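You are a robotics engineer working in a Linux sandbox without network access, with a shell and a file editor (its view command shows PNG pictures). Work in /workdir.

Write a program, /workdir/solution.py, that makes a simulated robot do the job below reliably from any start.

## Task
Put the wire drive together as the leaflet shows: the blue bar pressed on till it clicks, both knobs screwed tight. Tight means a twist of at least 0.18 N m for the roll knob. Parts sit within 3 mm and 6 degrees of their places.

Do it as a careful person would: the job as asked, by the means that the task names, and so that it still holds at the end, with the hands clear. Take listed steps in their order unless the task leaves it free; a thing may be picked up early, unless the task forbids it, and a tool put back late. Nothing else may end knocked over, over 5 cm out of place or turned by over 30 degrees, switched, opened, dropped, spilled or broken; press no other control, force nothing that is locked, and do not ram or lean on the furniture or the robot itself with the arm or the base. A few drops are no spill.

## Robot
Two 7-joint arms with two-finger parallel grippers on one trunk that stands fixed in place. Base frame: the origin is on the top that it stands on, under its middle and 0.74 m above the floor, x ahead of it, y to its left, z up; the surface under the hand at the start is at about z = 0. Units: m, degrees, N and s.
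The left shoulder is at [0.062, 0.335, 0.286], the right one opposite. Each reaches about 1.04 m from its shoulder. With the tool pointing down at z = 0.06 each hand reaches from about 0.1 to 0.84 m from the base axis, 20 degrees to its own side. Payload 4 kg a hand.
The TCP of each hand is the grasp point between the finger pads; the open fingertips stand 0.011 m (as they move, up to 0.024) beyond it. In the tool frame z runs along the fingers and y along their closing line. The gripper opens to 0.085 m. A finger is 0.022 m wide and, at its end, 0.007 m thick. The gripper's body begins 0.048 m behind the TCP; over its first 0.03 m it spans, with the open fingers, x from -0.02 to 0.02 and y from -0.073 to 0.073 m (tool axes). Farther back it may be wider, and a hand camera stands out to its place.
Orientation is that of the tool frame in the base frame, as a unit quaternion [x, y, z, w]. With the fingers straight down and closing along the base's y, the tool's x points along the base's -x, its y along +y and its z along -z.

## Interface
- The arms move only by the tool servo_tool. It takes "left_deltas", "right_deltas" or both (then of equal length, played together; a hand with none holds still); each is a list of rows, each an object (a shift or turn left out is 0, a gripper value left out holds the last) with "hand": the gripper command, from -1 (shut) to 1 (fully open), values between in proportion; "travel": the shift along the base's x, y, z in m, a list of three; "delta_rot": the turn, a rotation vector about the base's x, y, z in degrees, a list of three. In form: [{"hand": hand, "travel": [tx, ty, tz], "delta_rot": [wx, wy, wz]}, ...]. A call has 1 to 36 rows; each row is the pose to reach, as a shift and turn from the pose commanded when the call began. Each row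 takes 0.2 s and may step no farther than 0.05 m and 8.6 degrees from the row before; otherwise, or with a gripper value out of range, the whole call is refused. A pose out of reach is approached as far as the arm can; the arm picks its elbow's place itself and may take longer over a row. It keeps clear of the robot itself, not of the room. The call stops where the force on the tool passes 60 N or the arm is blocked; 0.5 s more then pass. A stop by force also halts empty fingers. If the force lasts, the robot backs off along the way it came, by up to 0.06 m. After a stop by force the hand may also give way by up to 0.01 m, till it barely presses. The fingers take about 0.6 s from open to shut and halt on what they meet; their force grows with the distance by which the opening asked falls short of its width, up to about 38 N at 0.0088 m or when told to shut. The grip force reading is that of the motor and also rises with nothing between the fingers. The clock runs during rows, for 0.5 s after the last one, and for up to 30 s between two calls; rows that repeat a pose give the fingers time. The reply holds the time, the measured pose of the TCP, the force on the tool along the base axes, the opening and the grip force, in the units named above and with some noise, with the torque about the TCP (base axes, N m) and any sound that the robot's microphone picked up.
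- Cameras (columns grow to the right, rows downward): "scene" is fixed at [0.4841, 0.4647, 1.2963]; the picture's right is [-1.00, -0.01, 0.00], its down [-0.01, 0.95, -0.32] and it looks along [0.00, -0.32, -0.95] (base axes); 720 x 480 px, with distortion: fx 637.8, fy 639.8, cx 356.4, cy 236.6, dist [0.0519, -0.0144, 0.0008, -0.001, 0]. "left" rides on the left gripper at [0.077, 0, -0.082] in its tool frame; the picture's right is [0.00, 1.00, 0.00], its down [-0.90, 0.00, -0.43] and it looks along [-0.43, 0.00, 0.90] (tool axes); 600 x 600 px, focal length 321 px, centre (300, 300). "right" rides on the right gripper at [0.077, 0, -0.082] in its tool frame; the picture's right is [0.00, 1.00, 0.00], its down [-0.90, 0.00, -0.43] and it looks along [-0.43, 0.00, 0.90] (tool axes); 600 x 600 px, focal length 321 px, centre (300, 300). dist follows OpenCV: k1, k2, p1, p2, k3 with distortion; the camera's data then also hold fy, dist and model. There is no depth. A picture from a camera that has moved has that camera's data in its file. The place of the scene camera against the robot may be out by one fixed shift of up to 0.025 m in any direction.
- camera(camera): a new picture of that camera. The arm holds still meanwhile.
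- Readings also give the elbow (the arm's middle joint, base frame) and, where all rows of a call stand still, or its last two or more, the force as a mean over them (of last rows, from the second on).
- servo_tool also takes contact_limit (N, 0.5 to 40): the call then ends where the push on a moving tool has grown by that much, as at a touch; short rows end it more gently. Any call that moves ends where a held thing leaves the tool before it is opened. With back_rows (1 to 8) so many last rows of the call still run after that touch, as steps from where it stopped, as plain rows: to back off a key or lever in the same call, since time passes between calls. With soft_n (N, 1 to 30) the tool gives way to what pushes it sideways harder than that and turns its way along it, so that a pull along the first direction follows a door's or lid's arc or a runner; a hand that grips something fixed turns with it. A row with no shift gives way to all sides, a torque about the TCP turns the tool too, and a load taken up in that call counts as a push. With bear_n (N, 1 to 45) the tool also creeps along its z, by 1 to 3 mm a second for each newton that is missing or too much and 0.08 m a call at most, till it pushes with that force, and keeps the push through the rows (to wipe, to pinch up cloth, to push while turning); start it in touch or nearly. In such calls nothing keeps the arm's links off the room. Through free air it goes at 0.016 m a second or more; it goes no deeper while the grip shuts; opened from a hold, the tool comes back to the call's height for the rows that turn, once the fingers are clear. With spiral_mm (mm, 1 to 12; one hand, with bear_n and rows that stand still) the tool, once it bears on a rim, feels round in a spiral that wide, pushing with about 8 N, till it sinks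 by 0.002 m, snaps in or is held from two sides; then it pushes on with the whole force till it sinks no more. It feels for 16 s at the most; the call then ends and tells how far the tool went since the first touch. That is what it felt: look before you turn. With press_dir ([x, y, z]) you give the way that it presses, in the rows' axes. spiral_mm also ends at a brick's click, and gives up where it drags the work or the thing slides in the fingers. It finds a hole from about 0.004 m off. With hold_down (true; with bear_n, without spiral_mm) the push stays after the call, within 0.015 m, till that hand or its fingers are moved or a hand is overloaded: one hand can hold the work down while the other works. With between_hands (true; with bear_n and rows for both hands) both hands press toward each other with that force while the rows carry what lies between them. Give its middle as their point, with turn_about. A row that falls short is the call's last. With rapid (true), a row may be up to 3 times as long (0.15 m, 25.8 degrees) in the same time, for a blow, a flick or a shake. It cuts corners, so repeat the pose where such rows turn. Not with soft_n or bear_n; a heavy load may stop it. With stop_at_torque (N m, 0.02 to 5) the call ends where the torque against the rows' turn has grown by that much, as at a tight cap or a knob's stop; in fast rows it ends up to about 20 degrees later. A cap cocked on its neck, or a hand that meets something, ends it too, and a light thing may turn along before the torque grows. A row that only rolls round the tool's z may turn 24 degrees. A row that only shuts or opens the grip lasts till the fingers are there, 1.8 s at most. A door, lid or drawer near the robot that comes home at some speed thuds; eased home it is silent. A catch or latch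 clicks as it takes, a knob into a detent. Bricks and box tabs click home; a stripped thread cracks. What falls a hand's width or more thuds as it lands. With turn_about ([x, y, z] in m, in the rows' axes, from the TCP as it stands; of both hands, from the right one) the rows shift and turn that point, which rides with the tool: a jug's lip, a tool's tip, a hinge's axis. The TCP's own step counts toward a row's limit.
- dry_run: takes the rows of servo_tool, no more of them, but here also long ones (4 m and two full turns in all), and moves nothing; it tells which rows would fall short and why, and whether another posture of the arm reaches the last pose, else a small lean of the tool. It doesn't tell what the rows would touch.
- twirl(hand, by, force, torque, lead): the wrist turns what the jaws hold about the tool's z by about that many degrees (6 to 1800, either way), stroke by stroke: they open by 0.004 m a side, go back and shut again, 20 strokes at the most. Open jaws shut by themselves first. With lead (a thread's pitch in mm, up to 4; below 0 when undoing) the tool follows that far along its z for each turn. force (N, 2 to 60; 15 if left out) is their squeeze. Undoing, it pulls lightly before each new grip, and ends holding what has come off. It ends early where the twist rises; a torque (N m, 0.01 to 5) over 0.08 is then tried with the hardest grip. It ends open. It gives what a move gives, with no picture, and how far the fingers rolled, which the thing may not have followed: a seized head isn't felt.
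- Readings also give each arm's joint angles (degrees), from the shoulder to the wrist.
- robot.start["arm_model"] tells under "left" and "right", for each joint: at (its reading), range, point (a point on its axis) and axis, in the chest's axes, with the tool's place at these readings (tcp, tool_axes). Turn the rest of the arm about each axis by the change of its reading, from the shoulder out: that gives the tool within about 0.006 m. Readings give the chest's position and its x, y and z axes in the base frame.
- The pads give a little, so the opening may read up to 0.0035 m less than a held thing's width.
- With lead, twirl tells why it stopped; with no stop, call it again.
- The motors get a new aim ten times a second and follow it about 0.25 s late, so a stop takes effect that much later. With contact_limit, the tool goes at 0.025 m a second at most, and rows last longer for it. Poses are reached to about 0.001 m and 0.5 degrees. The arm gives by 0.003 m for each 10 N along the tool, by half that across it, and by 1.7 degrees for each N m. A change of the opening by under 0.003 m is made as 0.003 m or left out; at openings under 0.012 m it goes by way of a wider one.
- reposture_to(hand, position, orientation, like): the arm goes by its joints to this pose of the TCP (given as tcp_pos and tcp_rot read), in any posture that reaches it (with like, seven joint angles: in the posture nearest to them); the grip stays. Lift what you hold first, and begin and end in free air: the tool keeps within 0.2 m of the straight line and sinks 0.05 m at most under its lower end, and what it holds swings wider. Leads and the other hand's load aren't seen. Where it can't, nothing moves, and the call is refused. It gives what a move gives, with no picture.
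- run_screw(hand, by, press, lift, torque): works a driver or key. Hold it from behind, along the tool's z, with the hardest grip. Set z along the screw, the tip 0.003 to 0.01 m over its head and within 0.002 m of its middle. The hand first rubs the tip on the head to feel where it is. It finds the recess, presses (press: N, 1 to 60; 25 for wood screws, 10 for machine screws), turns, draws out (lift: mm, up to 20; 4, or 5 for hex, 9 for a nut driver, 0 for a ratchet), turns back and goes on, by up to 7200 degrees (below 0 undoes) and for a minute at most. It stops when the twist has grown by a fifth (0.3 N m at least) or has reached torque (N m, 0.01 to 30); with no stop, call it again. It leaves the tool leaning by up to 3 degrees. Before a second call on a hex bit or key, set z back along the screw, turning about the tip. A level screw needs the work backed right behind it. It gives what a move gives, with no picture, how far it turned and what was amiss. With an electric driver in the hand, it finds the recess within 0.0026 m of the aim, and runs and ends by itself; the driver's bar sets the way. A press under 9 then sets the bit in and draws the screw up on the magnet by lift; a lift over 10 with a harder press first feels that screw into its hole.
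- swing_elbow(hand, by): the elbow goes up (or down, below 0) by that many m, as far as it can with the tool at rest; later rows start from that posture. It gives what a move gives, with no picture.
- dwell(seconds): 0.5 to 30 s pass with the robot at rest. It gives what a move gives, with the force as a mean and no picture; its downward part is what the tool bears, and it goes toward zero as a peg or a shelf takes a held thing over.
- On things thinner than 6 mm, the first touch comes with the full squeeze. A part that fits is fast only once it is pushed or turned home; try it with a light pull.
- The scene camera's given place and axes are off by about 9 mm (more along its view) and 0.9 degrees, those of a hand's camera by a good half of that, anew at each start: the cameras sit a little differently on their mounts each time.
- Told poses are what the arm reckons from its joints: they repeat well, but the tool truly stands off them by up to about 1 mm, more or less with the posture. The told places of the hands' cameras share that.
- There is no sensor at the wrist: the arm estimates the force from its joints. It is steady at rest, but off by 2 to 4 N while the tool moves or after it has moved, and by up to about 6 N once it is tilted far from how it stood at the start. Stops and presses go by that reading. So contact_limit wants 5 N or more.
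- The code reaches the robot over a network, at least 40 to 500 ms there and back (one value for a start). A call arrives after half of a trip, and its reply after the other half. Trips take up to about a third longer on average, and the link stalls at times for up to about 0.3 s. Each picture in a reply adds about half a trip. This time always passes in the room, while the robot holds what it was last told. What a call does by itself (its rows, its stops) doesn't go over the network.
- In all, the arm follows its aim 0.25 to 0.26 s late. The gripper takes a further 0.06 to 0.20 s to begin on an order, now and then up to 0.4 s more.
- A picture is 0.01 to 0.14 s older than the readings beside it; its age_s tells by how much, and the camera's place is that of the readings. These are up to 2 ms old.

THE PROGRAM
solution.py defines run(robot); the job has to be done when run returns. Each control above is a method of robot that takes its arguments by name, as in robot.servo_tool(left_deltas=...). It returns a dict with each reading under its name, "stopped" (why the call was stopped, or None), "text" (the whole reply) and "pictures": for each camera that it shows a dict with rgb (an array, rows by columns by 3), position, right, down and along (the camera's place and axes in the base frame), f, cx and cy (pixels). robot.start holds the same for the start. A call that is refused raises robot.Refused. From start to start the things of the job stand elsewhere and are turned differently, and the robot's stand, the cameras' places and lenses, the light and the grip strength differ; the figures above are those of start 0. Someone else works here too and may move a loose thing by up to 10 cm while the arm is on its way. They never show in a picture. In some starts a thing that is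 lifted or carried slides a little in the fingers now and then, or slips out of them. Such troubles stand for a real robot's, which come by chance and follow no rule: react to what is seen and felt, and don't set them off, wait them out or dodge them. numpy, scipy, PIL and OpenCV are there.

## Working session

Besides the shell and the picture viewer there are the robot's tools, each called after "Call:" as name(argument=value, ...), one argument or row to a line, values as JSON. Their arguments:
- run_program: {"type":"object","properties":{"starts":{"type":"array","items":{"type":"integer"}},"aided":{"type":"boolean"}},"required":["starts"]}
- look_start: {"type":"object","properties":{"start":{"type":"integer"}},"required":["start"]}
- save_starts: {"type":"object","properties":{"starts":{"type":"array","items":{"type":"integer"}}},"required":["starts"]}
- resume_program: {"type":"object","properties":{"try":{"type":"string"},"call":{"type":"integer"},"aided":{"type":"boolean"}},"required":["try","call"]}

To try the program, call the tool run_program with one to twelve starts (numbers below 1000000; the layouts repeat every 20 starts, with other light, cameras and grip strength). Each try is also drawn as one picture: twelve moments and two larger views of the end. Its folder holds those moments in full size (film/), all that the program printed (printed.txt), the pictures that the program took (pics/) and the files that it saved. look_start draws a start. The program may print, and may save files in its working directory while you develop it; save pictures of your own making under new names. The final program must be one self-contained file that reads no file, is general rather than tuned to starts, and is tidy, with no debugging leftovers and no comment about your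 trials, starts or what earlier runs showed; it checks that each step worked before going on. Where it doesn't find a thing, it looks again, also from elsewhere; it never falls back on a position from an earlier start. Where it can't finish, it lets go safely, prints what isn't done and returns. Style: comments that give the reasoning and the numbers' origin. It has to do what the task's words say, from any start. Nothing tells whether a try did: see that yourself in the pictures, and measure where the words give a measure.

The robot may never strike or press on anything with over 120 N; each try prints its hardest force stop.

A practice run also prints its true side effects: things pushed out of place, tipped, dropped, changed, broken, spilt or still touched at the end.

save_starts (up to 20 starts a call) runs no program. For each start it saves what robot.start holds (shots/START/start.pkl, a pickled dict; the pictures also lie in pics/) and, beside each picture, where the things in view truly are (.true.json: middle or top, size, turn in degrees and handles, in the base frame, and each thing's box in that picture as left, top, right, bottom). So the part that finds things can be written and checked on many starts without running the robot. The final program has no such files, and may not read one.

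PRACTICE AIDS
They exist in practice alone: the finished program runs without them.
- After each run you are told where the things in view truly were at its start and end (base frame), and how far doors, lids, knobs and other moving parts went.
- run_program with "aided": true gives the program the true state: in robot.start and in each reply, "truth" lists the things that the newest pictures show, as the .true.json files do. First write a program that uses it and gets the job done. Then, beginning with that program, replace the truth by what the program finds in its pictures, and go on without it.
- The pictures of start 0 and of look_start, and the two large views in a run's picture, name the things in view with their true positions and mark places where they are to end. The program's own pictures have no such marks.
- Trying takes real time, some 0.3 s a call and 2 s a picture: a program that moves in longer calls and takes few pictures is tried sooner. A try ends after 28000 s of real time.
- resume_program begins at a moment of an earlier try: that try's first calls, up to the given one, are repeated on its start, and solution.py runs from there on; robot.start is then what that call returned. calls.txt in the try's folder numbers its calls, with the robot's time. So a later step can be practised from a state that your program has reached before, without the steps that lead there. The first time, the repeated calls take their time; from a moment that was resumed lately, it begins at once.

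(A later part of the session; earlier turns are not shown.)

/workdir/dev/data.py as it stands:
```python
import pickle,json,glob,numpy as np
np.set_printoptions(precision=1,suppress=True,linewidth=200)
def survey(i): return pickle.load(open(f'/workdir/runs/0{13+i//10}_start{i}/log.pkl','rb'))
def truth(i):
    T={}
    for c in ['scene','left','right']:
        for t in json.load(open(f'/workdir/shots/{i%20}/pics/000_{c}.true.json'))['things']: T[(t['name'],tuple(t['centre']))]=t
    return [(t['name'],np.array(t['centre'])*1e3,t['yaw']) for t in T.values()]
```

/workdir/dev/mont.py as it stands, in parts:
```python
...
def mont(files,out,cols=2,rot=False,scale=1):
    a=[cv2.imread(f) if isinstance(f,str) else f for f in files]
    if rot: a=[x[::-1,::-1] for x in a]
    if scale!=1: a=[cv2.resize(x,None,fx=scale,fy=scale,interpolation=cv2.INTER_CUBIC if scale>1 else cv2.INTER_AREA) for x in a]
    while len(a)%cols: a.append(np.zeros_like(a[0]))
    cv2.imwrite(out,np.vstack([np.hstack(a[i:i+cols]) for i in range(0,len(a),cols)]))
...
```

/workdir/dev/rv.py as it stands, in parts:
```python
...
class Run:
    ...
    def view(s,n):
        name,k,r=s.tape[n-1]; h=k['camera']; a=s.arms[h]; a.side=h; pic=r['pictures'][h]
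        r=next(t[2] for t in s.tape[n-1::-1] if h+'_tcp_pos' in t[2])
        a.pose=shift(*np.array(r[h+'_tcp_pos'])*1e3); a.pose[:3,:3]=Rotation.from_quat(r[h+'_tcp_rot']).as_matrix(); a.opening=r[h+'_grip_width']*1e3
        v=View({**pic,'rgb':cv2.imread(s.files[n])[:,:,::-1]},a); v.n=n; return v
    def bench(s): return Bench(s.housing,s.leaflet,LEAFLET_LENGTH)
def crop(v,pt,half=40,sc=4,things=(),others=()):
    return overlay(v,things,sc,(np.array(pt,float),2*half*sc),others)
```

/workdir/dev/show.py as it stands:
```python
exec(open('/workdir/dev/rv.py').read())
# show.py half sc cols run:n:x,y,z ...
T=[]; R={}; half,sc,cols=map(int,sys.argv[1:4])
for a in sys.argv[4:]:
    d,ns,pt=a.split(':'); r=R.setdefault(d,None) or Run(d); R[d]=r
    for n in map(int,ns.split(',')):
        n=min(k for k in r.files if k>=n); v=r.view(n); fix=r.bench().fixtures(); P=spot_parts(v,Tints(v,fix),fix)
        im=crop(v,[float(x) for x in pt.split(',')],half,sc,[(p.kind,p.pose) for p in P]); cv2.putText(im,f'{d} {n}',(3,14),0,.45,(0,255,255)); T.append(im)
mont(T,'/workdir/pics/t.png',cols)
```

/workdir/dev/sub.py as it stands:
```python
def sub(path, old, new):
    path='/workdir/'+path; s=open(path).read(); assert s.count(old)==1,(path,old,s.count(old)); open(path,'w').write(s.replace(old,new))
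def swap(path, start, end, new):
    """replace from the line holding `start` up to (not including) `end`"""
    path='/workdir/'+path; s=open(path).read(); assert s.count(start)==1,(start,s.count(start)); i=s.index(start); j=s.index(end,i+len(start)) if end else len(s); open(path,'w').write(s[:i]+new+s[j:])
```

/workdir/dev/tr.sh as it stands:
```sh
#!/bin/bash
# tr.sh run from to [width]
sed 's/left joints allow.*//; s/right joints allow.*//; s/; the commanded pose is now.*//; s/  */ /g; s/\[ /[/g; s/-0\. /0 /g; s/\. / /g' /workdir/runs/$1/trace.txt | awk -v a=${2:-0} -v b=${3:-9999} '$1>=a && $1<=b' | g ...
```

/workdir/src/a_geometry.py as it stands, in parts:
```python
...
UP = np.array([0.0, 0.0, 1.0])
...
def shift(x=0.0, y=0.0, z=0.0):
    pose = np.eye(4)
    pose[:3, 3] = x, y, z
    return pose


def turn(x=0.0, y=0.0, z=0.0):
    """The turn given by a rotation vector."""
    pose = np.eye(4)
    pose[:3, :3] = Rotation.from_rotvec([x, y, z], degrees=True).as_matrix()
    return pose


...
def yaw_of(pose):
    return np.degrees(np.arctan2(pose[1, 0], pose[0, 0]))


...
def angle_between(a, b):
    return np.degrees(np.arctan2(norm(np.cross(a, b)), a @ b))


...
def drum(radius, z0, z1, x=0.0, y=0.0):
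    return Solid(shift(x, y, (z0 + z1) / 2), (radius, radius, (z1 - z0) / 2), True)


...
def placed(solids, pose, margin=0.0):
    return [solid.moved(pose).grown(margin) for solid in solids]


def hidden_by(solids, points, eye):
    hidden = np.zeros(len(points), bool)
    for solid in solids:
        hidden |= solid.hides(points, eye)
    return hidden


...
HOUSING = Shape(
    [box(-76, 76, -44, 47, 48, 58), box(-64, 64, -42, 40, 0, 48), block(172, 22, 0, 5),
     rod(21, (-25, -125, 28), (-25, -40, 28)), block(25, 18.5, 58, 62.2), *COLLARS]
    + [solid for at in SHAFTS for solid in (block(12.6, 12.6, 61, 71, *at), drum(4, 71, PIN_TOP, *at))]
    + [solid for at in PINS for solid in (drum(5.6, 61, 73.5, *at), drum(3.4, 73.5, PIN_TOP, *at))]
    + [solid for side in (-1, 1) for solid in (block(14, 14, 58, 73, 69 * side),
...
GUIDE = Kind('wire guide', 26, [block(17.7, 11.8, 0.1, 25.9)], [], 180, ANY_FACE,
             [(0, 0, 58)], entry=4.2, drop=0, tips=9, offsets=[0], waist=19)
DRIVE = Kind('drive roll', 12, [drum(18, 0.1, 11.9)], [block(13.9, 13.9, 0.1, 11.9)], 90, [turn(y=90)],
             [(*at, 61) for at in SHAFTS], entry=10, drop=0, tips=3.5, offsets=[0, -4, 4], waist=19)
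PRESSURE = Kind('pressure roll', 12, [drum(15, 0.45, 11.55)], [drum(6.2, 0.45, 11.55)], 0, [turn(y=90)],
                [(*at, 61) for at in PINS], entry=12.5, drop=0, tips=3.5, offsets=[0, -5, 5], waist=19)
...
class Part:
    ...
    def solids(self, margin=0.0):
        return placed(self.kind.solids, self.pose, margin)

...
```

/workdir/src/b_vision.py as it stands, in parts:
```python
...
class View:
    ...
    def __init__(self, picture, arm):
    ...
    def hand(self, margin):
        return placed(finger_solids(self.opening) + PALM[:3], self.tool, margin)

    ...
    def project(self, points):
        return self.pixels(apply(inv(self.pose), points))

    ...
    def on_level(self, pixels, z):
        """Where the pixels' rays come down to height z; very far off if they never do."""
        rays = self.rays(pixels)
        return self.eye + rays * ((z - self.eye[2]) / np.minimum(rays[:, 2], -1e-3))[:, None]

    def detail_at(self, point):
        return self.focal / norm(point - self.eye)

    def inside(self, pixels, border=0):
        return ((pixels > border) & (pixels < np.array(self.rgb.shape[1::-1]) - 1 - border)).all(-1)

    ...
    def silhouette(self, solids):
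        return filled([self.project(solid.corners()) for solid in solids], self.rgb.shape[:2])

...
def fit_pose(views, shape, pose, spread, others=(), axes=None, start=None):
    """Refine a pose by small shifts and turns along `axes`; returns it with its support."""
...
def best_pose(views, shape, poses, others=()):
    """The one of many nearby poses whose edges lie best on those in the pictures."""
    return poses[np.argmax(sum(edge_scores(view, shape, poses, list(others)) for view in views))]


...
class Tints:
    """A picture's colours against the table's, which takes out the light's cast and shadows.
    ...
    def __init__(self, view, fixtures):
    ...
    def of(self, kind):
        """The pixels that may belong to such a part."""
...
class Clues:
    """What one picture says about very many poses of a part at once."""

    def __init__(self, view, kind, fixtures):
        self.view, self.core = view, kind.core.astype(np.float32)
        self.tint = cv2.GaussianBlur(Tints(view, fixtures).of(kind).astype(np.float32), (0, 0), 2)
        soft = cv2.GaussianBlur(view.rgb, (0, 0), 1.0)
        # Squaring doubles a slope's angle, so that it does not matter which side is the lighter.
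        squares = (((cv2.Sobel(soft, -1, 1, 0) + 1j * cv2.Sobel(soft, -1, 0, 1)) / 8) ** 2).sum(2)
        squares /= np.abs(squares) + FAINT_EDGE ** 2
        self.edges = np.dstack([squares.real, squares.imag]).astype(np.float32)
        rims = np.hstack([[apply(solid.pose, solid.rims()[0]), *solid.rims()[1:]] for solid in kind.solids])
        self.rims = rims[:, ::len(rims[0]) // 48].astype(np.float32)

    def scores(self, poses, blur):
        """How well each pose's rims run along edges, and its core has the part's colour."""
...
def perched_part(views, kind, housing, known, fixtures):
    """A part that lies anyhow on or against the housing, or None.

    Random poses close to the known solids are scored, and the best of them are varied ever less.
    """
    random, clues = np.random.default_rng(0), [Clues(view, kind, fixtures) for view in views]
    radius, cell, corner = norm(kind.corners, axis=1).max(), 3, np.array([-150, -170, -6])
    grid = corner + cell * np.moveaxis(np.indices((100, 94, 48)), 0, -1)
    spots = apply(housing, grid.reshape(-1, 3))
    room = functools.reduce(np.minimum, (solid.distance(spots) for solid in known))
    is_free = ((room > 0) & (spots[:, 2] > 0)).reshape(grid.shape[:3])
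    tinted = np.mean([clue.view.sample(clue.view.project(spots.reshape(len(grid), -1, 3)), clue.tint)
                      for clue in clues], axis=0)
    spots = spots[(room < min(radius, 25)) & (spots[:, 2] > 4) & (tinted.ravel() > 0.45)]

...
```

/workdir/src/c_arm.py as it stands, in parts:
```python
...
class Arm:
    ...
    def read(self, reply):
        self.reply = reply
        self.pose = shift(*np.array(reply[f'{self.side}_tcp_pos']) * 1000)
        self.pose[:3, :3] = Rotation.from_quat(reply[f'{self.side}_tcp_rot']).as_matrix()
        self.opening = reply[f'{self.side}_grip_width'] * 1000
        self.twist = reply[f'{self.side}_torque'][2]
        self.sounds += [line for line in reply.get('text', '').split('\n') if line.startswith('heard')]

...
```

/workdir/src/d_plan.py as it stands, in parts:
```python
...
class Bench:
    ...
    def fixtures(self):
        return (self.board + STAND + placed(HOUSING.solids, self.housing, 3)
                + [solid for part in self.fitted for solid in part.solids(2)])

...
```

```bash
cd /workdir && cat dev/lib.py dev/t_k.py; for s in 120 121 124 125; do echo == $s; dev/tr.sh 021_start$s 0 9999 110 | grep -E "search_housing|perched_part|^ *[0-9]+ install|height_over" | head -40 | awk '{printf "%s | ", $0} END {print ""}' | cut -c1-1500; done
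```

```text
import sys,glob,pickle,time; sys.path.insert(0,'/workdir/dev')
exec(compile(''.join(open(f).read() for f in sorted(glob.glob('/workdir/src/[a-z]_*.py'))),'/workdir/built.py','exec'))
from data import *; from mont import mont
class FakeArm:
    def __init__(s): s.mount=np.eye(4)
def views_of(L,arms=None,hand='left'):
    arms=arms if arms is not None else {}; V=[]
    for c in L:
        h=c.get('hand',hand); a=arms.setdefault(h,FakeArm()); st=c['state']; a.side=h
        a.pose=shift(*np.array(st[h+'_tcp_pos'])*1e3); a.pose[:3,:3]=Rotation.from_quat(st[h+'_tcp_rot']).as_matrix(); a.opening=st[h+'_grip_width']*1e3
        v=View(c,a); v.tag=c.get('tag'); V.append(v)
    return V
def overlay(v,things,sc=2,crop=None,others=()):
    im=cv2.resize(v.rgb[:,:,::-1].astype(np.uint8),None,fx=sc,fy=sc,interpolation=cv2.INTER_CUBIC)
    for shape,pose,*col in things:
        _,px,_=v.expected_edges(shape,inv(v.pose)@pose,list(others))
        for u in (px+.5)*sc-.5: cv2.circle(im,tuple((u*16).astype(int).tolist()),int(6*sc),col[0] if col else (0,255,0),-1,cv2.LINE_AA,4)
    if crop is not None:
        u=v.project(crop[0][None])[0]*sc; im=cv2.getRectSubPix(im,(crop[1],crop[1]),tuple(map(float,u)))
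    return im
exec(open('/workdir/dev/rv.py').read())
np.set_printoptions(precision=2)
_f=fit_pose
def fit_pose(v,k,p,*a,**kw):
    r=_f(v,k,p,*a,**kw); print('   ',k.name,p[:3,3].round(1),'->',r[0][:3,3].round(1),turn_of(r[0]).round(),round(r[1],2),'shown',round(in_sight(v[0],Part(k,r[0]),fix),2)); return r
T=[]
for a in sys.argv[1:]:
    d,ns=a.split(':'); r=Run(d); fix=r.bench().fixtures()
    for n in map(int,ns.split(',')):
        v=r.view(n); print(d,n); P=spot_parts(v,Tints(v,fix),fix); print([(p.kind.name,p.pose[:3,3].round(1)) for p in P])
        T.append(overlay(v,[(p.kind,p.pose) for p in P],1))
mont(T,'pics/t.png',3)
== 120
 34 install wire guide P[530.3 0.7 71 0 0 0.3]  |  62 search_housing wire guide  |  80 height_over-> 0.00   |  80 install drive roll P[564.2 19.9 67 0 0 0.3]  |  94 height_over-> None   |  94 search_housing drive roll  | 107 perched_part-> <drive roll P[563.6 1.8 76.2 -84.1 38.2 40.4] d3.4>  (6s cpu) | 110 height_over-> None   | 110 search_housing drive roll  | 111 height_over-> None   | 111 search_housing drive roll  | 112 height_over-> None   | 112 search_housing drive roll  | 113 height_over-> None   | 113 search_housing drive roll  | 114 height_over-> None   | 114 search_housing drive roll  | 115 height_over-> None   | 115 search_housing drive roll  | 116 height_over-> None   | 116 search_housing drive roll  | 117 height_over-> None   | 117 search_housing drive roll  | 118 height_over-> None   | 118 search_housing drive roll  | 119 height_over-> None   | 119 search_housing drive roll  | 120 height_over-> None   | 120 search_housing drive roll  | 121 height_over-> None   | 121 search_housing drive roll  | 122 height_over-> None   | 
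== 121
 34 install wire guide P[529.9 51.5 71 0 0 -0.2]  |  66 height_over-> 8.36   |  72 height_over-> 5.90   |  78 height_over-> 8.93   |  78 search_housing wire guide  |  91 perched_part-> <wire guide P[513.8 28.7 65.7 -8.2 -138.5 110.5] d3.7>  (5s cpu) | 136 height_over-> 0.28   | 136 install drive roll P[564 70.5 67 0 0 -0.2]  | 162 height_over-> None   | 162 search_housing drive roll  | 175 perched_part-> <drive roll T[533.2 94.7 64 0.7 2.1 116.1] d3.8>  (6s cpu) | 185 search_housing drive roll  | 197 perched_part-> <drive roll P[524 81.2 63.7 2.1 -0.3 74.4] d3.7>  (6s cpu) | 222 height_over-> 0.84   | 222 install drive roll P[496 70.7 67 0 0 -0.2]  | 236 height_over-> None   | 236 search_housing drive roll  | 265 height_over-> 1.56   | 272 height_over-> 1.83   | 278 height_over-> 1.64   | 278 search_housing drive roll  | 290 perched_part-> <drive roll P[495.6 70.4 66.7 -0.1 1.6 0.5] d3.8>  (6s cpu) | 316 height_over-> 0.65   | 316 install pressure roll P[563.9 35.9 67 0 0 -0.2]  | 329 height_over-> None   | 329 search_housing pressure roll  | 342 perched_part-> <pressure roll P[551.4 52 75.8 51.9 10.9 -86.2] d3.7>  (6s cpu) | 375 height_over-> -0.75   | 375 install pressure roll P[495.9 36.1 67 0 0 -0.2]  | 396 search_housing pressure roll  | 409 perched_part-> None  (10s cpu) | 460 search_housing pressure roll  | 473 perched_part-> None  (10s cpu) | 524 search_housing pressure roll  | 537 perched_part-> None  (10s cpu) | 588 search_housing pressure roll  | 601 perched_part->
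== 124
 33 install wire guide P[262.4 -49.5 71 0 0 135 ]  |  47 height_over-> None   |  47 search_housing wire guide  |  60 perched_part-> <wire guide T[283.4 -12.5 70.6 0.8 0.2 65.5] d3.7>  (5s cpu) |  87 height_over-> -0.26   |  87 install drive roll P[224.8 -39 67 0 0 135 ]  |  94 search_housing drive roll  | 109 height_over-> None   | 109 search_housing drive roll  | 151 height_over-> 0.64   | 151 install drive roll P[272.9 -87 67 0 0 135 ]  | 163 search_housing drive roll  | 178 height_over-> 0.79   | 178 install pressure roll P[249.3 -14.5 67 0 0 135 ]  | 203 height_over-> None   | 203 search_housing pressure roll  | 216 perched_part-> None  (10s cpu) | 231 height_over-> -0.09   | 231 install pressure roll P[297.4 -62.6 67 0 0 135 ]  | 282 search_housing pressure roll  | 295 perched_part-> None  (10s cpu) | 310 search_housing pressure roll  | 323 perched_part-> None  (10s cpu) | 338 search_housing pressure roll  | 351 perched_part-> None  (10s cpu) | 402 search_housing pressure roll  | 415 perched_part-> None  (10s cpu) | 431 search_housing pressure roll  | 444 perched_part-> None  (10s cpu) | 459 search_housing pressure roll  | 466 search_housing pressure roll  | 479 perched_part-> None  (10s cpu) | 494 search_housing pressure roll  | 507 perched_part-> None  (10s cpu) | 522 search_housing pressure roll  | 531 search_housing pressure roll  | 544 perched_part-> None  (10s cpu) | 595 search_housing pressure roll  | 608 perched_part-> None  (11s cpu) | 617 search_housing pressur
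== 125
 33 install wire guide P[261.5 -49.5 71 0 0 135.1]  |  47 height_over-> 1.31   |  47 install drive roll P[224 -39 67 0 0 135.1]  |  61 height_over-> None   |  61 search_housing drive roll  | 101 search_housing drive roll  | 116 height_over-> 0.68   | 116 install drive roll P[272.1 -87.1 67 0 0 135.1]  | 130 height_over-> None   | 130 search_housing drive roll  | 143 perched_part-> <drive roll T[274 -101 76 54.7 6.4 45.9] d3.7>  (6s cpu) | 175 search_housing drive roll  | 192 search_housing drive roll  | 228 search_housing drive roll  | 251 search_housing drive roll  | 287 search_housing drive roll  | 323 search_housing drive roll  | 340 search_housing drive roll  | 499 search_housing drive roll  | 901 search_housing drive roll  | 1303 search_housing drive roll  | 1705 search_housing drive roll  | 2107 search_housing drive roll  | 
```

```bash
cd /workdir && cat > dev/t_seat.py <<'E'
exec(open('/workdir/dev/rv.py').read())
np.set_printoptions(precision=2)
def seatfit(views,kind,seat,others):
    pose = best_pose(views, kind, [shift(z=z) @ seat for z in np.arange(-1, kind.entry + 3, 0.5)], others)
    pose, s = fit_pose(views, kind, pose, (1,1,3,3,3,4), others)
    off=inv(seat)@pose
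    return f'xy {off[:2,3]} z {off[2,3]:5.2f} tilt {angle_between(off[:3,2],UP):4.1f} s {s:.2f}'
for d,n,kind,si in [('021_start121',290,DRIVE,1),('021_start121',290,DRIVE,0),('021_start121',175,GUIDE,0),('021_start121',342,GUIDE,0),('021_start121',409,GUIDE,0),('021_start121',409,PRESSURE,0),('021_start125',143,GUIDE,0),('021_start125',143,DRIVE,0),('021_start124',295,PRESSURE,0),('021_start124',295,GUIDE,0),('021_start124',295,DRIVE,0),('021_start124',295,DRIVE,1),('021_start120',107,GUIDE,0)]:
    r=Run(d); ns=sorted(k for k in r.files if k<=n)[-4:]; V=[r.view(k) for k in ns]
    seat=r.housing@kind.seats[si]; others=placed(HOUSING.solids,r.housing,-0.5)
    if kind is not GUIDE: others+=Part(GUIDE,r.housing@GUIDE.seats[0]).solids()
    else: others+=[s for k in DRIVE.seats for s in Part(DRIVE,r.housing@k).solids()]
    print(d,ns,kind.name,si,[round(yaw_of(v.tool)) for v in V])
    for c in [(0,),(0,1),(0,2),(1,2),(0,1,2),(0,1,2,3)]: print('   ',c,seatfit([V[i] for i in c],kind,seat,others))
E
python3 dev/t_seat.py
```

```text
021_start121 [281, 284, 287, 290] drive roll 1 [60, -30, -120, 180]
    (0,) xy [0.42 0.35] z  1.74 tilt  1.3 s 0.97
    (0, 1) xy [-0.62 -0.27] z -0.59 tilt  2.7 s 0.95
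    (0, 2) xy [-0.43 -0.21] z -0.27 tilt  1.9 s 0.99
    (1, 2) xy [-0.27 -0.4 ] z -0.11 tilt  1.5 s 0.96
    (0, 1, 2) xy [-0.43 -0.24] z -0.36 tilt  2.1 s 0.97
    (0, 1, 2, 3) xy [-0.34 -0.29] z -0.28 tilt  1.5 s 0.96
021_start121 [281, 284, 287, 290] drive roll 0 [60, -30, -120, 180]
    (0,) xy [0.12 0.83] z  2.02 tilt  1.0 s 0.99
    (0, 1) xy [0.16 0.27] z -0.08 tilt  1.8 s 0.97
    (0, 2) xy [-0.03  0.14] z -0.52 tilt  2.4 s 0.95
    (1, 2) xy [0.15 0.24] z -0.58 tilt  2.6 s 0.96
    (0, 1, 2) xy [0.11 0.22] z -0.42 tilt  2.5 s 0.96
    (0, 1, 2, 3) xy [0.07 0.17] z -0.56 tilt  2.6 s 0.95
021_start121 [165, 168, 171, 175] wire guide 0 [-60, 30, -150, 90]
    (0,) xy [0.15 0.49] z -1.37 tilt  1.4 s 1.00
    (0, 1) xy [0.16 0.47] z -0.94 tilt  0.6 s 0.93
    (0, 2) xy [0.22 0.25] z -1.01 tilt  1.3 s 1.00
    (1, 2) xy [0.33 0.42] z -0.71 tilt  1.1 s 0.97
    (0, 1, 2) xy [0.21 0.38] z -0.90 tilt  0.6 s 0.95
    (0, 1, 2, 3) xy [0.45 0.48] z -0.57 tilt  1.5 s 0.95
021_start121 [332, 335, 338, 342] wire guide 0 [-90, 0, 90, 180]
    (0,) xy [-0.47  0.14] z  2.82 tilt  0.9 s 0.41
    (0, 1) xy [-0.37  0.16] z  2.56 tilt  0.9 s 0.53
    (0, 2) xy [-0.58  0.44] z  2.34 tilt  1.3 s 0.46
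    (1, 2) xy [-0.77 -0.02] z  2.17 tilt  2.2 s 0.51
    (0, 1, 2) xy [-0.69  0.04] z  2.35 tilt  1.8 s 0.46
    (0, 1, 2, 3) xy [-0.45 -0.01] z  2.75 tilt  1.7 s 0.53
021_start121 [399, 402, 405, 409] wire guide 0 [-30, -120, 60, -180]
    (0,) xy [-0.47  0.04] z  1.91 tilt  2.5 s 0.57
    (0, 1) xy [-0.36  0.05] z  2.68 tilt  2.9 s 0.62
    (0, 2) xy [-0.59  0.17] z -0.09 tilt  3.7 s 0.52
    (1, 2) xy [-0.28  0.51] z  1.56 tilt  0.9 s 0.50
    (0, 1, 2) xy [-0.72  0.36] z  1.55 tilt  2.2 s 0.52
    (0, 1, 2, 3) xy [-0.59  0.24] z  1.69 tilt  1.1 s 0.54
021_start121 [399, 402, 405, 409] pressure roll 0 [-30, -120, 60, -180]
    (0,) xy [-0.42  0.22] z -3.28 tilt  2.6 s 0.88
    (0, 1) xy [-0.03 -0.15] z -0.92 tilt  3.2 s 0.86
    (0, 2) xy [-0.07 -0.07] z -1.01 tilt  1.9 s 0.81
    (1, 2) xy [-0.09 -0.14] z -1.19 tilt  1.7 s 0.87
    (0, 1, 2) xy [-0.06 -0.12] z -1.23 tilt  1.9 s 0.85
    (0, 1, 2, 3) xy [-0.05 -0.1 ] z -1.17 tilt  1.3 s 0.84
021_start125 [133, 136, 139, 143] wire guide 0 [60, -30, 150, -90]
    (0,) xy [ 0.32 -0.64] z -2.83 tilt  4.3 s 1.00
    (0, 1) xy [ 0.3  -0.48] z -3.42 tilt  3.7 s 0.62
    (0, 2) xy [ 0.34 -0.61] z -2.45 tilt  4.5 s 0.64
    (1, 2) xy [ 0.18 -0.04] z -0.98 tilt  1.9 s 0.40
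    (0, 1, 2) xy [-0.19 -0.6 ] z -2.13 tilt  3.0 s 0.45
    (0, 1, 2, 3) xy [ 0.18 -0.13] z -4.78 tilt  2.1 s 0.47
021_start125 [133, 136, 139, 143] drive roll 0 [60, -30, 150, -90]
    (0,) xy [-0.03 -0.3 ] z  1.23 tilt  1.5 s 0.95
    (0, 1) xy [0.02 0.62] z -0.72 tilt  2.8 s 0.91
    (0, 2) xy [-0.04  0.14] z  0.54 tilt  0.5 s 0.94
    (1, 2) xy [-0.44  0.19] z -0.56 tilt  0.2 s 0.93
    (0, 1, 2) xy [-0.15  0.27] z -0.05 tilt  1.8 s 0.93
    (0, 1, 2, 3) xy [-0.19  0.25] z -0.06 tilt  1.2 s 0.95
021_start124 [285, 288, 291, 295] pressure roll 0 [0, 90, -180, -90]
    (0,) xy [0.4  0.22] z -1.37 tilt  1.3 s 0.88
    (0, 1) xy [0.53 0.32] z -1.71 tilt  0.8 s 0.90
    (0, 2) xy [0.25 0.16] z -1.14 tilt  1.6 s 0.87
    (1, 2) xy [0.38 0.28] z -0.85 tilt  2.4 s 0.85
    (0, 1, 2) xy [0.37 0.19] z -1.26 tilt  1.6 s 0.86
    (0, 1, 2, 3) xy [0.35 0.2 ] z -1.15 tilt  1.5 s 0.87
021_start124 [285, 288, 291, 295] wire guide 0 [0, 90, -180, -90]
    (0,) xy [0.41 0.45] z -2.12 tilt  0.6 s 0.90
    (0, 1) xy [-0.2 -0.2] z -0.21 tilt  0.9 s 0.86
    (0, 2) xy [0.16 0.24] z -0.67 tilt  2.0 s 0.92
    (1, 2) xy [-0.42  0.08] z -0.89 tilt  1.0 s 0.79
    (0, 1, 2) xy [-0.28 -0.12] z -0.43 tilt  0.7 s 0.82
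    (0, 1, 2, 3) xy [-0.28 -0.06] z -0.58 tilt  0.7 s 0.82
021_start124 [285, 288, 291, 295] drive roll 0 [0, 90, -180, -90]
    (0,) xy [-0.53 -0.42] z  0.81 tilt  2.0 s 0.93
    (0, 1) xy [0.02 0.15] z -0.26 tilt  2.4 s 0.92
    (0, 2) xy [-0.03  0.04] z -0.11 tilt  1.6 s 0.91
    (1, 2) xy [ 0.06 -0.02] z  0.31 tilt  1.3 s 0.91
    (0, 1, 2) xy [-0.02  0.12] z -0.12 tilt  2.0 s 0.91
    (0, 1, 2, 3) xy [0.01 0.1 ] z -0.02 tilt  0.9 s 0.89
021_start124 [285, 288, 291, 295] drive roll 1 [0, 90, -180, -90]
    (0,) xy [-0.05 -0.68] z  1.39 tilt  1.6 s 0.98
    (0, 1) xy [ 0.13 -0.08] z -0.10 tilt  1.2 s 0.95
    (0, 2) xy [0.04 0.04] z -0.38 tilt  2.2 s 0.97
    (1, 2) xy [0.23 0.03] z -0.13 tilt  2.2 s 0.94
    (0, 1, 2) xy [0.08 0.04] z -0.34 tilt  2.0 s 0.96
    (0, 1, 2, 3) xy [ 0.08 -0.01] z -0.30 tilt  1.7 s 0.90
021_start120 [97, 100, 103, 107] wire guide 0 [-90, 0, 90, -180]
    (0,) xy [-0.04 -0.22] z -0.29 tilt  1.6 s 1.00
    (0, 1) xy [ 0.14 -0.09] z -0.70 tilt  2.6 s 0.96
    (0, 2) xy [-0.18  0.35] z -0.57 tilt  1.0 s 0.96
    (1, 2) xy [-0.16  0.21] z -0.93 tilt  1.8 s 0.93
    (0, 1, 2) xy [0.06 0.05] z -0.72 tilt  2.4 s 0.94
    (0, 1, 2, 3) xy [0.08 0.06] z -0.62 tilt  2.3 s 0.95
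```

```bash
cd /workdir && cat > dev/t_see.py <<'E'
exec(open('/workdir/dev/rv.py').read())
# t_see.py run x,y,z from to : list pictures that show the point
r=Run(sys.argv[1]); p=np.array([float(x) for x in sys.argv[2].split(',')]); fix=r.bench().fixtures(); out=[]
for n in sorted(r.files):
    if int(sys.argv[3])<=n<=int(sys.argv[4]):
        v=r.view(n)
        if v.inside(v.project(p[None]),15)[0] and not hidden_by(fix+v.hand(1),p[None],v.eye)[0]: out.append(f'{n}({v.detail_at(p):.1f})')
print(' '.join(out))
E
python3 dev/t_see.py 021_start121 299,-126,15 380 470; python3 dev/t_see.py 021_start124 75,101,15 270 410; dev/tr.sh 021_start121 375 400 150;
```

```text
384(2.7) 390(1.6) 418(1.2) 436(1.0) 442(0.9)
298(0.8) 304(1.1) 307(1.7) 310(1.4) 326(0.8) 332(1.1) 335(1.8) 338(1.4) 341(0.9) 360(1.2) 384(1.1)
375 fit P[564 36 66.3 0.1 0.6 -0.2] moved [0.17, 0.09, 0.25] [0.1 0.6 0 ] s0.84
375 height_over-> -0.75  
375 install pressure roll P[495.9 36.1 67 0 0 -0.2] 
375 find pressure roll P[495.9 36.1 67 0 0 -0.2] 
375 grasp-> G(T[255.8 -132 29 12 -32.9 20 ] w30+10 stage)  
375 -> <pressure roll P[275 -125 15 107.2 -9.4 -97.5] d0.0> 
375 approach <pressure roll P[275 -125 15 107.2 -9.4 -97.5] d0.0> 
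375 grasp-> G(T[255.8 -132 29 12 -32.9 20 ] w30+10 stage)  
375 look_at [275 -125 15.] 90 <pressure roll P[275 -125 15 107.2 -9.4 -97.5] d0.0> 
377 follow-> True t819 T[275 -124.5 104.6 -0.1 0.1 90.2] q7 -8 w34.0 F[1.4, -0.5, 1.2] Tz0.16 
378 update-> [<pressure roll P[277.3 -124.8 15 -9.6 89.6 9.6] d1.0>] 
378 -> [<pressure roll P[277.3 -124.8 15 -9.6 89.6 9.6] d1.0>] 
378 grasp-> G(T[297.3 -120.5 29 -7.4 34.2 -167.8] w30+10 stage)  
381 follow-> True t827 T[336.1 -111.8 86.8 -7.2 34.5 -168.1] q7 -63 w40.0 F[0.3, 1.3, -0.7] Tz0.23 
381 -> [<pressure roll P[277.3 -124.8 15 -9.6 89.6 9.6] d1.0>, G(T[297.3 -120.5 29 -7.4 34.2 -167.8] w30+10 stage)] 
381 take <pressure roll P[277.3 -124.8 15 -9.6 89.6 9.6] d1.0> G(T[297.3 -120.5 29 -7.4 34.2 -167.8] w30+10 stage) 
382 follow-> True t831 T[297.5 -120.8 28.7 -7.5 34.4 -167.6] q7 -63 w40.0 F[1.1, 2.1, 1.4] Tz0.28 
384 fit P[276 -125.2 14.8 -14.9 89.1 14.9] moved [-1.35, -0.07, -0.2] [-6.7 0 0 ] s0.93
384 -> None L([-9.98, -0.22, 23.91] [-82.1 9.2 156.5] w29.5 s0.93) 
384 set_down 
386 follow-> True t836 T[318.9 -113.2 73.6 -19.1 29.1 -146.5] q7 -74 w29.5 F[1.2, 0.2, -1.2] Tz0.25 
387 follow-> True t840 T[318.4 -113.9 28.7 -19.1 29.2 -146.6] q7 -72 w29.5 F[2.4, 0.7, 1.4] Tz0.24 
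389 follow-> True t844 T[351.4 -91.2 85.7 -19.1 29.2 -146.6] q7 -72 w39.5 F[0.0, 0.3, -0.7] Tz0.34 
390 update-> [] 
390 find pressure roll P[495.9 36.1 67 0 0 -0.2] 
390 -> <pressure roll P[243.2 -417.8 6 0 0 0 ] d0.1> 
390 approach <pressure roll P[243.2 -417.8 6 0 0 0 ] d0.1> 
390 grasp-> G(T[240.3 -416.2 29 -7.5 -13 150 ] w30+10 stage)  
392 follow-> True t851 T[224.8 -407.3 96.4 -7.6 -13.3 150.1] q7 -60 w39.5 F[-0.4, 2.7, -0.2] Tz0.05 
393 update-> [] 
393 !! Setback the pressure roll is not where it was
393 recover pressure roll P[495.9 36.1 67 0 0 -0.2] 
393 look_at [224.8 -407.3 0 ] 150 
395 follow-> True t855 T[213 -357.1 141.5 -19.5 -4.3 149.9] q7 -65 w39.5 F[2.5, 0.3, 0.2] Tz0.1 
396 update-> [] 
396 -> [] 
396 search_housing pressure roll 
398 follow-> True t861 T[530.4 51.4 169.5 -0.3 0.3 150 ] q7 -18 w39.5 F[1.6, 3.3, -0.3] Tz0.16 
```

```bash
cd /workdir && python3 dev/show.py 45 3 4 021_start121:390,418,436,442:299,-126,15 021_start124:304,307,310,332,335,338,360,384:75,101,15 && python3 dev/t_k.py 021_start121:390,418 021_start124:307,335 2>&1 | grep -v "knob\|keeper" ; python3 dev/show.py 45 3 4 021_start121:390,418,436,442:299,-126,15 021_start124:304,307,310,332,335,338,360,384:75,101,15
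```

```text
021_start121 390
[]
021_start121 418
    pressure roll [-132.5  416.8    6. ] -> [-132.8  415.5    6. ] [ 0.  0. -0.] 0.4 shown 0.25
    pressure roll [199.5  29.6  15. ] -> [200.7  29.5  15. ] [-28.  87.  28.] 0.69 shown 1.0
    pressure roll [472.1 -60.5   6. ] -> [471.9 -60.8   6. ] [-0.  0.  0.] 0.53 shown 0.98
    pressure roll [465.5 -62.1  15. ] -> [465.8 -61.8  15. ] [-109.   31.  109.] 0.33 shown 1.0
    pressure roll [ 301.6 -120.4   15. ] -> [ 301.3 -120.4   15. ] [-70.  69.  70.] 0.51 shown 1.0
021_start124 307
    pressure roll [30.8 96.1  6. ] -> [30.5 96.1  6. ] [-0.  0.  0.] 0.54 shown 1.0
    pressure roll [36.6 96.4 15. ] -> [36.3 96.3 15. ] [-125.    5.  125.] 0.33 shown 1.0
021_start124 335
    pressure roll [34.  92.5  6. ] -> [33.3 91.6  6. ] [0. 0. 0.] 0.53 shown 1.0
    pressure roll [38.2 92.5 15. ] -> [38.4 93.5 15. ] [-42.  83.  42.] 0.26 shown 1.0
```

View /workdir/pics/t.png

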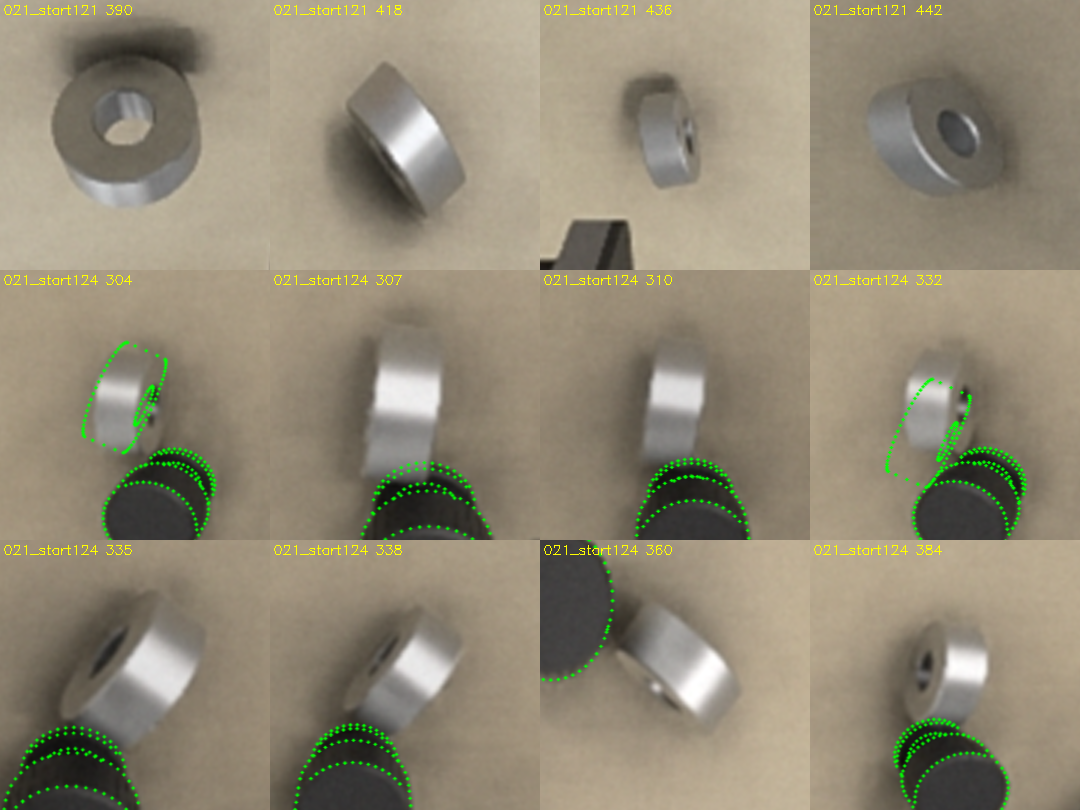

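```bash
cd /workdir && cat dev/t_spot.py dev/t_spot2.py; ls dev; (time python3 dev/t_spot.py) 2>&1 | tail -22
```

```text
exec(open('/workdir/dev/rv.py').read())
np.set_printoptions(precision=2)
S=pickle.load(open('/tmp/survey.pkl','rb')); tiles=[]; R=[]
for i in map(int,sys.argv[1:]) if len(sys.argv)>1 else range(20):
    V=[v for v in views_of(survey(i)) if (v.arm.side=='right')==(i in(4,5))]; lp,ll,H=S[i]; T=[t for t in truth(i) if t[0]!='leaflet']
    fix=leaflet_solids(lp@shift(10),ll)+placed(HOUSING.solids,H,4)+STAND; hit=np.zeros(len(T),int); fp=[]; t0=time.time()
    for v in V:
        P=spot_parts(v,Tints(v,fix),fix)
        for p in P:
            m=[k for k,t in enumerate(T) if t[0]==p.kind.name and norm(t[1][:2]-p.pose[:2,3])<20]
            R.append((p.kind.name,bool(m),*p.dbg))
            if m: hit[m[0]]+=1
            else: fp.append((p.kind.name,p.pose[:2,3].round(),np.array(p.dbg))); tiles.append(overlay(v,[(p.kind,p.pose)],3,(p.pose[:3,3],240)))
    print(i,hit,'FP',fp,round(time.time()-t0,1))
if tiles: mont(tiles,'pics/t.png',6)
for k in KINDS:
    A=np.array([r[2:] for r in R if r[0]==k.name and r[1]]); print(k.name,len(A)); print(np.percentile(A,[0,5,50,100],axis=0))
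exec(open('/workdir/dev/rv.py').read())
np.set_printoptions(precision=2)
tiles=[]; R=[]
for d in sys.argv[1:]:
    r=Run(d); st=int(d.split('start')[1]); T=[t for t in truth(st) if t[0]!='leaflet']; b=r.bench(); fix=b.fixtures(); seenat=[]
    for n in r.files:
        if n<r.close[0]: continue
        v=r.view(n)
        if any(apart(v.tool,t)<3 and norm(turn_of(inv(t)@v.tool))<3 for t in seenat): continue
        seenat.append(v.tool)
        for p in spot_parts(v,Tints(v,fix),fix):
            m=[t for t in T if t[0]==p.kind.name and norm(t[1][:2]-p.pose[:2,3])<20]
            if m and p.is_upright():
                per=p.kind.period; e=((yaw_of(p.pose)-m[0][2]+per/2)%per-per/2) if per else 0
                R.append((p.kind.name,*p.dbg,*(p.pose[:2,3]-m[0][1][:2]),e))
                if abs(e)>5 or norm(R[-1][-3:-1])>5: print('  off',n,p.kind.name,np.array(R[-1][1:]))
            else:
                print(d,n,p.kind.name,p.pose[:3,3].round(),round(yaw_of(p.pose)),np.array(p.dbg[:3]))
                if not p.is_upright() or p.kind is not DRIVE: tiles.append(overlay(v,[(p.kind,p.pose)],3,(p.pose[:3,3],300)))
if tiles: mont(tiles,'pics/t.png',5)
for k in KINDS:
    A=np.array([r[1:] for r in R if r[0]==k.name]); print(k.name,len(A)); print(np.percentile(A,[0,50,100],axis=0))
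ba0.py
data.py
fit0.py
head0.py
head1.py
head2.py
key.sh
kin.py
lib.py
mont.py
rv.py
show.py
sub.py
t1.py
t2.py
t_b.py
t_bar.py
t_base.py
t_c.py
t_cal.py
t_col.py
t_dim.py
t_dim2.py
t_h.py
t_hand.py
t_k.py
t_k2.py
t_leaf.py
t_leaf2.py
t_leaf3.py
t_ov.py
t_palm.py
t_plan.py
t_plan2.py
t_plan3.py
t_r.py
t_seat.py
t_see.py
t_spot.py
t_spot2.py
t_survey.py
t_tq.py
tail.py
tr.sh
 [0.92 0.45 0.93]
 [0.99 0.61 1.  ]
 [1.   0.69 1.  ]]
pressure roll 95
[[0.65 0.41 0.42]
 [0.89 0.47 0.64]
 [0.97 0.6  1.  ]
 [1.   0.69 1.  ]]
keeper bar 43
[[0.63 0.54 0.5 ]
 [0.75 0.57 0.5 ]
 [0.91 0.64 1.  ]
 [1.   0.69 1.  ]]
roll knob 93
[[0.7  0.45 0.41]
 [0.79 0.47 0.6 ]
 [0.9  0.6  1.  ]
 [1.   0.7  1.  ]]

real	1m21.294s
user	1m26.455s
sys	0m0.209s
```

```bash
cd /workdir && python3 - <<'E'
import pickle,numpy as np
np.set_printoptions(precision=1,suppress=True,linewidth=200)
for d,a,b in (('022_start200',200,221),('022_start203',245,258)):
  L=pickle.load(open(f'runs/{d}/log.pkl','rb'))[1]
  for i in range(a,b):
    n,k,r=L[i]
    if n!='servo_tool': continue
    last=k['left_deltas'][-1]
    print(i+1,np.array(last.get('travel',[0,0,0]))*1000,np.array(last.get('delta_rot',[0,0,0])),last.get('hand'),np.array(r['left_tcp_pos'])*1000,r['left_wrist_force'],r['left_torque'],r['left_grip_width'],[l for l in r['text'].split('\n') if 'command' in l])
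E
```

```text
201 [-0.3 -0.   0.4] [-0.3 -0.3 -6. ] None [564.5  19.6 116.8] [-0.9, -1.6, 1.4] [0.07, -0.19, 0.07] 0.0404 []
202 [0 0 0] [0 0 0] -1.0 [564.3  18.7 117.1] [-0.6, -3.0, 1.5] [0.01, -0.12, 0.03] 0.0268 []
203 [-0.   1.  -0.6] [ 0.1  0.2 -6. ] None [564.4  18.7 117.1] [-1.7, -5.4, 1.8] [-0.37, -0.22, 0.22] 0.0268 []
204 [-0.1  1.  -0.6] [ 0.2 -0.  -6. ] None [564.1  18.8 117.1] [0.6, -7.8, 1.5] [-0.15, -0.09, 0.39] 0.0268 []
205 [ 0.2  0.9 -0.6] [ 0.2  0.2 -6. ] None [563.8  18.9 117. ] [-1.7, -7.2, 3.0] [0.11, -0.07, 0.33] 0.0264 []
206 [ 0.5  0.8 -0.5] [-0.1 -0.1 -6. ] None [564.2  18.7 116.9] [-1.6, -7.6, 3.7] [-0.04, -0.24, 0.09] 0.0264 []
207 [ 0.1  1.  -0.4] [ 0.2  0.2 -6. ] None [564.3  18.6 116.9] [-0.5, -7.8, 4.5] [-0.25, 0.36, 0.47] 0.0268 []
208 [-0.   1.1 -0.4] [-0.1  0.2 -6. ] None [563.5  19.2 116.8] [-2.9, -10.6, 3.4] [0.26, -0.37, 0.39] 0.0268 []
209 [ 0.8  0.5 -0.3] [ 0.2 -0.1 -6. ] None [563.2  20.1 116.8] [-4.5, -9.9, 4.0] [-0.11, 0.16, 0.44] 0.0268 []
210 [ 1.1 -0.4 -0.3] [ 0.3 -0.  -6. ] None [563.5  19.8 116.7] [-6.1, -8.6, 6.2] [-0.31, 0.16, 0.27] 0.0264 []
211 [ 0.8 -0.1 -0.2] [-0.3 -0.2 -6. ] None [563.8  19.3 116.7] [-6.2, -8.8, 7.1] [-0.21, 0.09, 0.68] 0.0268 []
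212 [ 0.5  0.4 -0.2] [ 0.1 -0.1 -6. ] None [563.7  19.5 116.4] [-7.8, -9.2, 6.6] [-0.09, -0.09, 0.46] 0.0268 []
213 [0.6 0.2 0.1] [ 0.1  0.3 -6. ] None [563.9  19.7 116.3] [-6.8, -9.1, 6.1] [-0.12, 0.41, 0.3] 0.0268 []
214 [ 0.4 -0.   0.2] [-0.2 -0.2 -6. ] None [563.6  20.8 115.9] [-7.8, -8.6, 6.5] [-0.11, -0.07, 0.21] 0.0264 []
215 [ 0.7 -1.1  0.6] [ 0.1 -0.1 -6. ] None [563.8  20.8 115.6] [-10.1, -6.0, 4.2] [-0.2, 0.01, 0.44] 0.0268 []
216 [ 0.5 -1.1  0.9] [-0.1 -0.1 -6. ] None [564.1  20.5 115.5] [-10.6, -3.8, 2.7] [-0.19, 0.2, 0.32] 0.0268 []
217 [ 0.2 -0.8  1. ] [-0.  -0.2 -6. ] None [564.5  20.7 115.4] [-10.8, -3.0, 3.6] [-0.1, 0.52, 0.11] 0.0268 []
218 [0 0 0] [0 0 0] -0.12941176470588234 [564.4  20.8 115.3] [-0.3, 0.2, 0.4] [-0.22, -0.02, 0.06] 0.0372 []
219 [ 0.  0. 50.] [ 0. -0.  0.] None [570.   23.  165.2] [-0.2, -0.8, 1.8] [0.01, -0.08, -0.12] 0.0372 []
246 [-0.  -0.1 -0.1] [ 0.1 -0.2 -6. ] None [562.9  19.8 116.4] [-2.0, -0.1, 5.8] [-0.14, -0.1, 0.02] 0.0269 []
247 [ 0.1 -0.3  0.1] [-0.   0.2 -6. ] None [562.9  20.2 116.4] [-2.5, -1.4, 6.5] [0.01, -0.12, 0.16] 0.0262 []
248 [ 0.1 -0.7  0.1] [ 0.1 -0.1 -6. ] None [563.   20.2 116.2] [-3.0, 1.6, 6.6] [-0.2, -0.03, 0.18] 0.0269 []
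249 [-0.  -0.7  0.3] [-0.2 -0.  -6. ] None [563.2  19.9 116. ] [-1.5, 1.0, 3.8] [-0.31, -0.03, 0.28] 0.0269 []
250 [-0.2 -0.4  0.5] [ 0.  0. -6.] None [563.4  19.8 115.9] [-0.9, 2.7, 4.2] [-0.23, -0.06, 0.04] 0.0269 []
251 [-0.4 -0.3  0.6] [ 0.1  0.1 -6. ] None [563.3  20.5 115.9] [2.8, 4.1, 4.4] [-0.11, 0.26, 0.01] 0.0262 []
252 [-0.3 -1.   0.6] [-0.2  0.2 -6. ] None [563.6  19.8 115.7] [4.0, 3.5, 1.7] [-0.22, 0.34, 0.2] 0.0269 []
253 [-0.6 -0.3  0.8] [-0.  -0.2 -6. ] None [563.6  19.8 115.6] [4.3, 4.4, -0.6] [-0.25, -0.33, 0.18] 0.0269 []
254 [-0.6 -0.3  0.9] [ 0.   0.2 -6. ] None [563.8  20.1 115.7] [7.1, 2.7, -0.3] [-0.36, -0.15, 0.19] 0.0269 []
255 [0 0 0] [0 0 0] -0.12941176470588234 [563.8  20.1 115.5] [-0.3, 2.0, -0.6] [-0.34, 0.05, -0.14] 0.0371 []
256 [ 0.  0. 50.] [ 0. -0.  0.] None [560.1  17.1 167.4] [-0.1, 2.0, -0.4] [-0.25, 0.0, -0.17] 0.0371 []
```

```bash
cd /workdir && cp -r src /tmp/src_022 && python3 - <<'E'
exec(open('dev/sub.py').read())
B='src/b_vision.py'
# Clues take ready tints, so that they can serve the table search too
sub(B,'''    def __init__(self, view, kind, fixtures):
        self.view, self.core = view, kind.core.astype(np.float32)
        self.tint = cv2.GaussianBlur(Tints(view, fixtures).of(kind).astype(np.float32), (0, 0), 2)
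''','''    def __init__(self, view, tints, kind):
        self.view, self.core = view, kind.core.astype(np.float32)
        self.tint = cv2.GaussianBlur(tints.of(kind).astype(np.float32), (0, 0), 2)
''')
sub(B,'''    random, clues = np.random.default_rng(0), [Clues(view, kind, fixtures) for view in views]
''','''    random, clues = np.random.default_rng(0), [Clues(view, Tints(view, fixtures), kind) for view in views]
''')
E
cat > dev/t_edge.py <<'E'
exec(open('/workdir/dev/rv.py').read())
np.set_printoptions(precision=2)
def on_edge(view,tints,kind,middle,others):
    clues=Clues(view,tints,kind); start=view.on_level(view.project(middle[None]),kind.rests[1][2,3])[0]
    poses=np.array([turn(z=yaw)@kind.rests[1] for yaw in range(0,180,6)])
    R=16; grid=np.stack(np.meshgrid(*[np.arange(-R,R+.1,2)]*2,[0]),-1).reshape(-1,3)+start*[1,1,0]
    P=np.repeat(poses,len(grid),0); P[:,:3,3]+=np.tile(grid,(len(poses),1))
    sc=clues.scores(P,2.0); best=P[np.argsort(-sc)[:5]]
    out=[]
    for pose in best:
        pose=best_pose([view],kind,[shift(x,y)@pose@turn(x=w) for x in (-1,0,1) for y in (-1,0,1) for w in (-3,0,3)],others)
        out.append(fit_pose([view],kind,pose,(2,2,0,0,0,6),others))
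    print('   ',[round(o[1],2) for o in out],np.sort(sc)[-1].round(2))
    return max(out,key=lambda o:o[1])
T=[]
for a in sys.argv[1:]:
    d,ns,pt,k=a.split(':'); r=Run(d); pt=np.array([float(x) for x in pt.split(',')]); fix=r.bench().fixtures(); kind={'p':PRESSURE,'d':DRIVE}[k]
    for n in map(int,ns.split(',')):
        v=r.view(n); t=Tints(v,fix); t0=time.time()
        m=(t.of(kind)&(t.light>-0.7)&t.free&(v.silhouette([drum(22,0,36,*pt[:2])])>0)); mid=v.on_level(np.argwhere(m).mean(0)[None,::-1],6)[0]
        pose,s=on_edge(v,t,kind,mid,fix); body=v.silhouette(Part(kind,pose).solids())>0
        print(d,n,pose[:3,3],round(s,2),'cover %.2f inside %.2f'%((body&m).sum()/body.sum(),(body&m).sum()/m.sum()),'det %.1f'%v.detail_at(pt),round(time.time()-t0,2))
        im=crop(v,pt,45,3,[(kind,pose)]); v.rgb=np.dstack([t.of(kind)*255,(t.light+1.5)*128,t.table*128]).clip(0,255).astype(np.float32); T+=[im,crop(v,pt,45,3)]
mont(T,'pics/t.png',6)
E
python3 dev/t_edge.py 021_start121:378,390,418,436,442:299,-126,15:p 021_start124:304,307,310,332,335,338,360,384:75,101,15:p
```

```text
    [np.float64(0.84), np.float64(0.84), np.float64(0.82), np.float64(0.82), np.float64(0.8)] 0.41
021_start121 378 [ 276.05 -125.06   15.  ] 0.84 cover 0.24 inside 1.00 det 1.7 0.27
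    [np.float64(0.96), np.float64(0.96), np.float64(0.95), np.float64(0.95), np.float64(0.95)] 0.4
021_start121 390 [ 299.8  -123.45   15.  ] 0.96 cover 0.22 inside 1.00 det 1.6 0.22
    [np.float64(0.84), np.float64(0.84), np.float64(0.84), np.float64(0.8), np.float64(0.8)] 0.4
021_start121 418 [ 298.65 -124.79   15.  ] 0.84 cover 0.54 inside 1.00 det 1.2 0.32
    [np.float64(0.91), np.float64(0.91), np.float64(0.5), np.float64(0.9), np.float64(0.48)] 0.36
021_start121 436 [ 299.88 -124.12   15.  ] 0.91 cover 0.50 inside 1.00 det 1.0 0.25
    [np.float64(0.85), np.float64(0.85), np.float64(0.81), np.float64(0.81), np.float64(0.78)] 0.4
021_start121 442 [ 300.62 -124.4    15.  ] 0.85 cover 0.45 inside 1.00 det 0.9 0.24
    [np.float64(0.82), np.float64(0.82), np.float64(0.59), np.float64(0.82), np.float64(0.86)] 0.35
021_start124 304 [ 75.54 101.74  15.  ] 0.86 cover 0.54 inside 0.97 det 1.1 0.22
    [np.float64(0.84), np.float64(0.84), np.float64(0.69), np.float64(0.8), np.float64(0.69)] 0.58
021_start124 307 [ 70.11 102.32  15.  ] 0.84 cover 0.79 inside 0.88 det 1.7 0.22
    [np.float64(0.79), np.float64(0.79), np.float64(0.8), np.float64(0.82), np.float64(0.81)] 0.53
021_start124 310 [ 70.09 102.47  15.  ] 0.82 cover 0.79 inside 0.91 det 1.4 0.19
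    [np.float64(0.85), np.float64(0.85), np.float64(0.87), np.float64(0.58), np.float64(0.55)] 0.35
021_start124 332 [ 76.11 101.41  15.  ] 0.87 cover 0.53 inside 0.93 det 1.1 0.24
    [np.float64(0.49), np.float64(0.38), np.float64(0.39), np.float64(0.49), np.float64(0.39)] 0.46
021_start124 335 [52.67 97.04 15.  ] 0.49 cover 0.25 inside 0.28 det 1.8 0.25
    [np.float64(0.54), np.float64(0.49), np.float64(0.52), np.float64(0.35), np.float64(0.49)] 0.42
021_start124 338 [54.22 96.26 15.  ] 0.54 cover 0.26 inside 0.28 det 1.4 0.24
    [np.float64(0.52), np.float64(0.58), np.float64(0.58), np.float64(0.52), np.float64(0.59)] 0.41
021_start124 360 [ 75.17 103.92  15.  ] 0.59 cover 0.64 inside 0.90 det 1.2 0.27
    [np.float64(0.92), np.float64(0.92), np.float64(0.92), np.float64(0.92), np.float64(0.92)] 0.34
021_start124 384 [ 75.41 101.73  15.  ] 0.92 cover 0.52 inside 0.93 det 1.1 0.21
```

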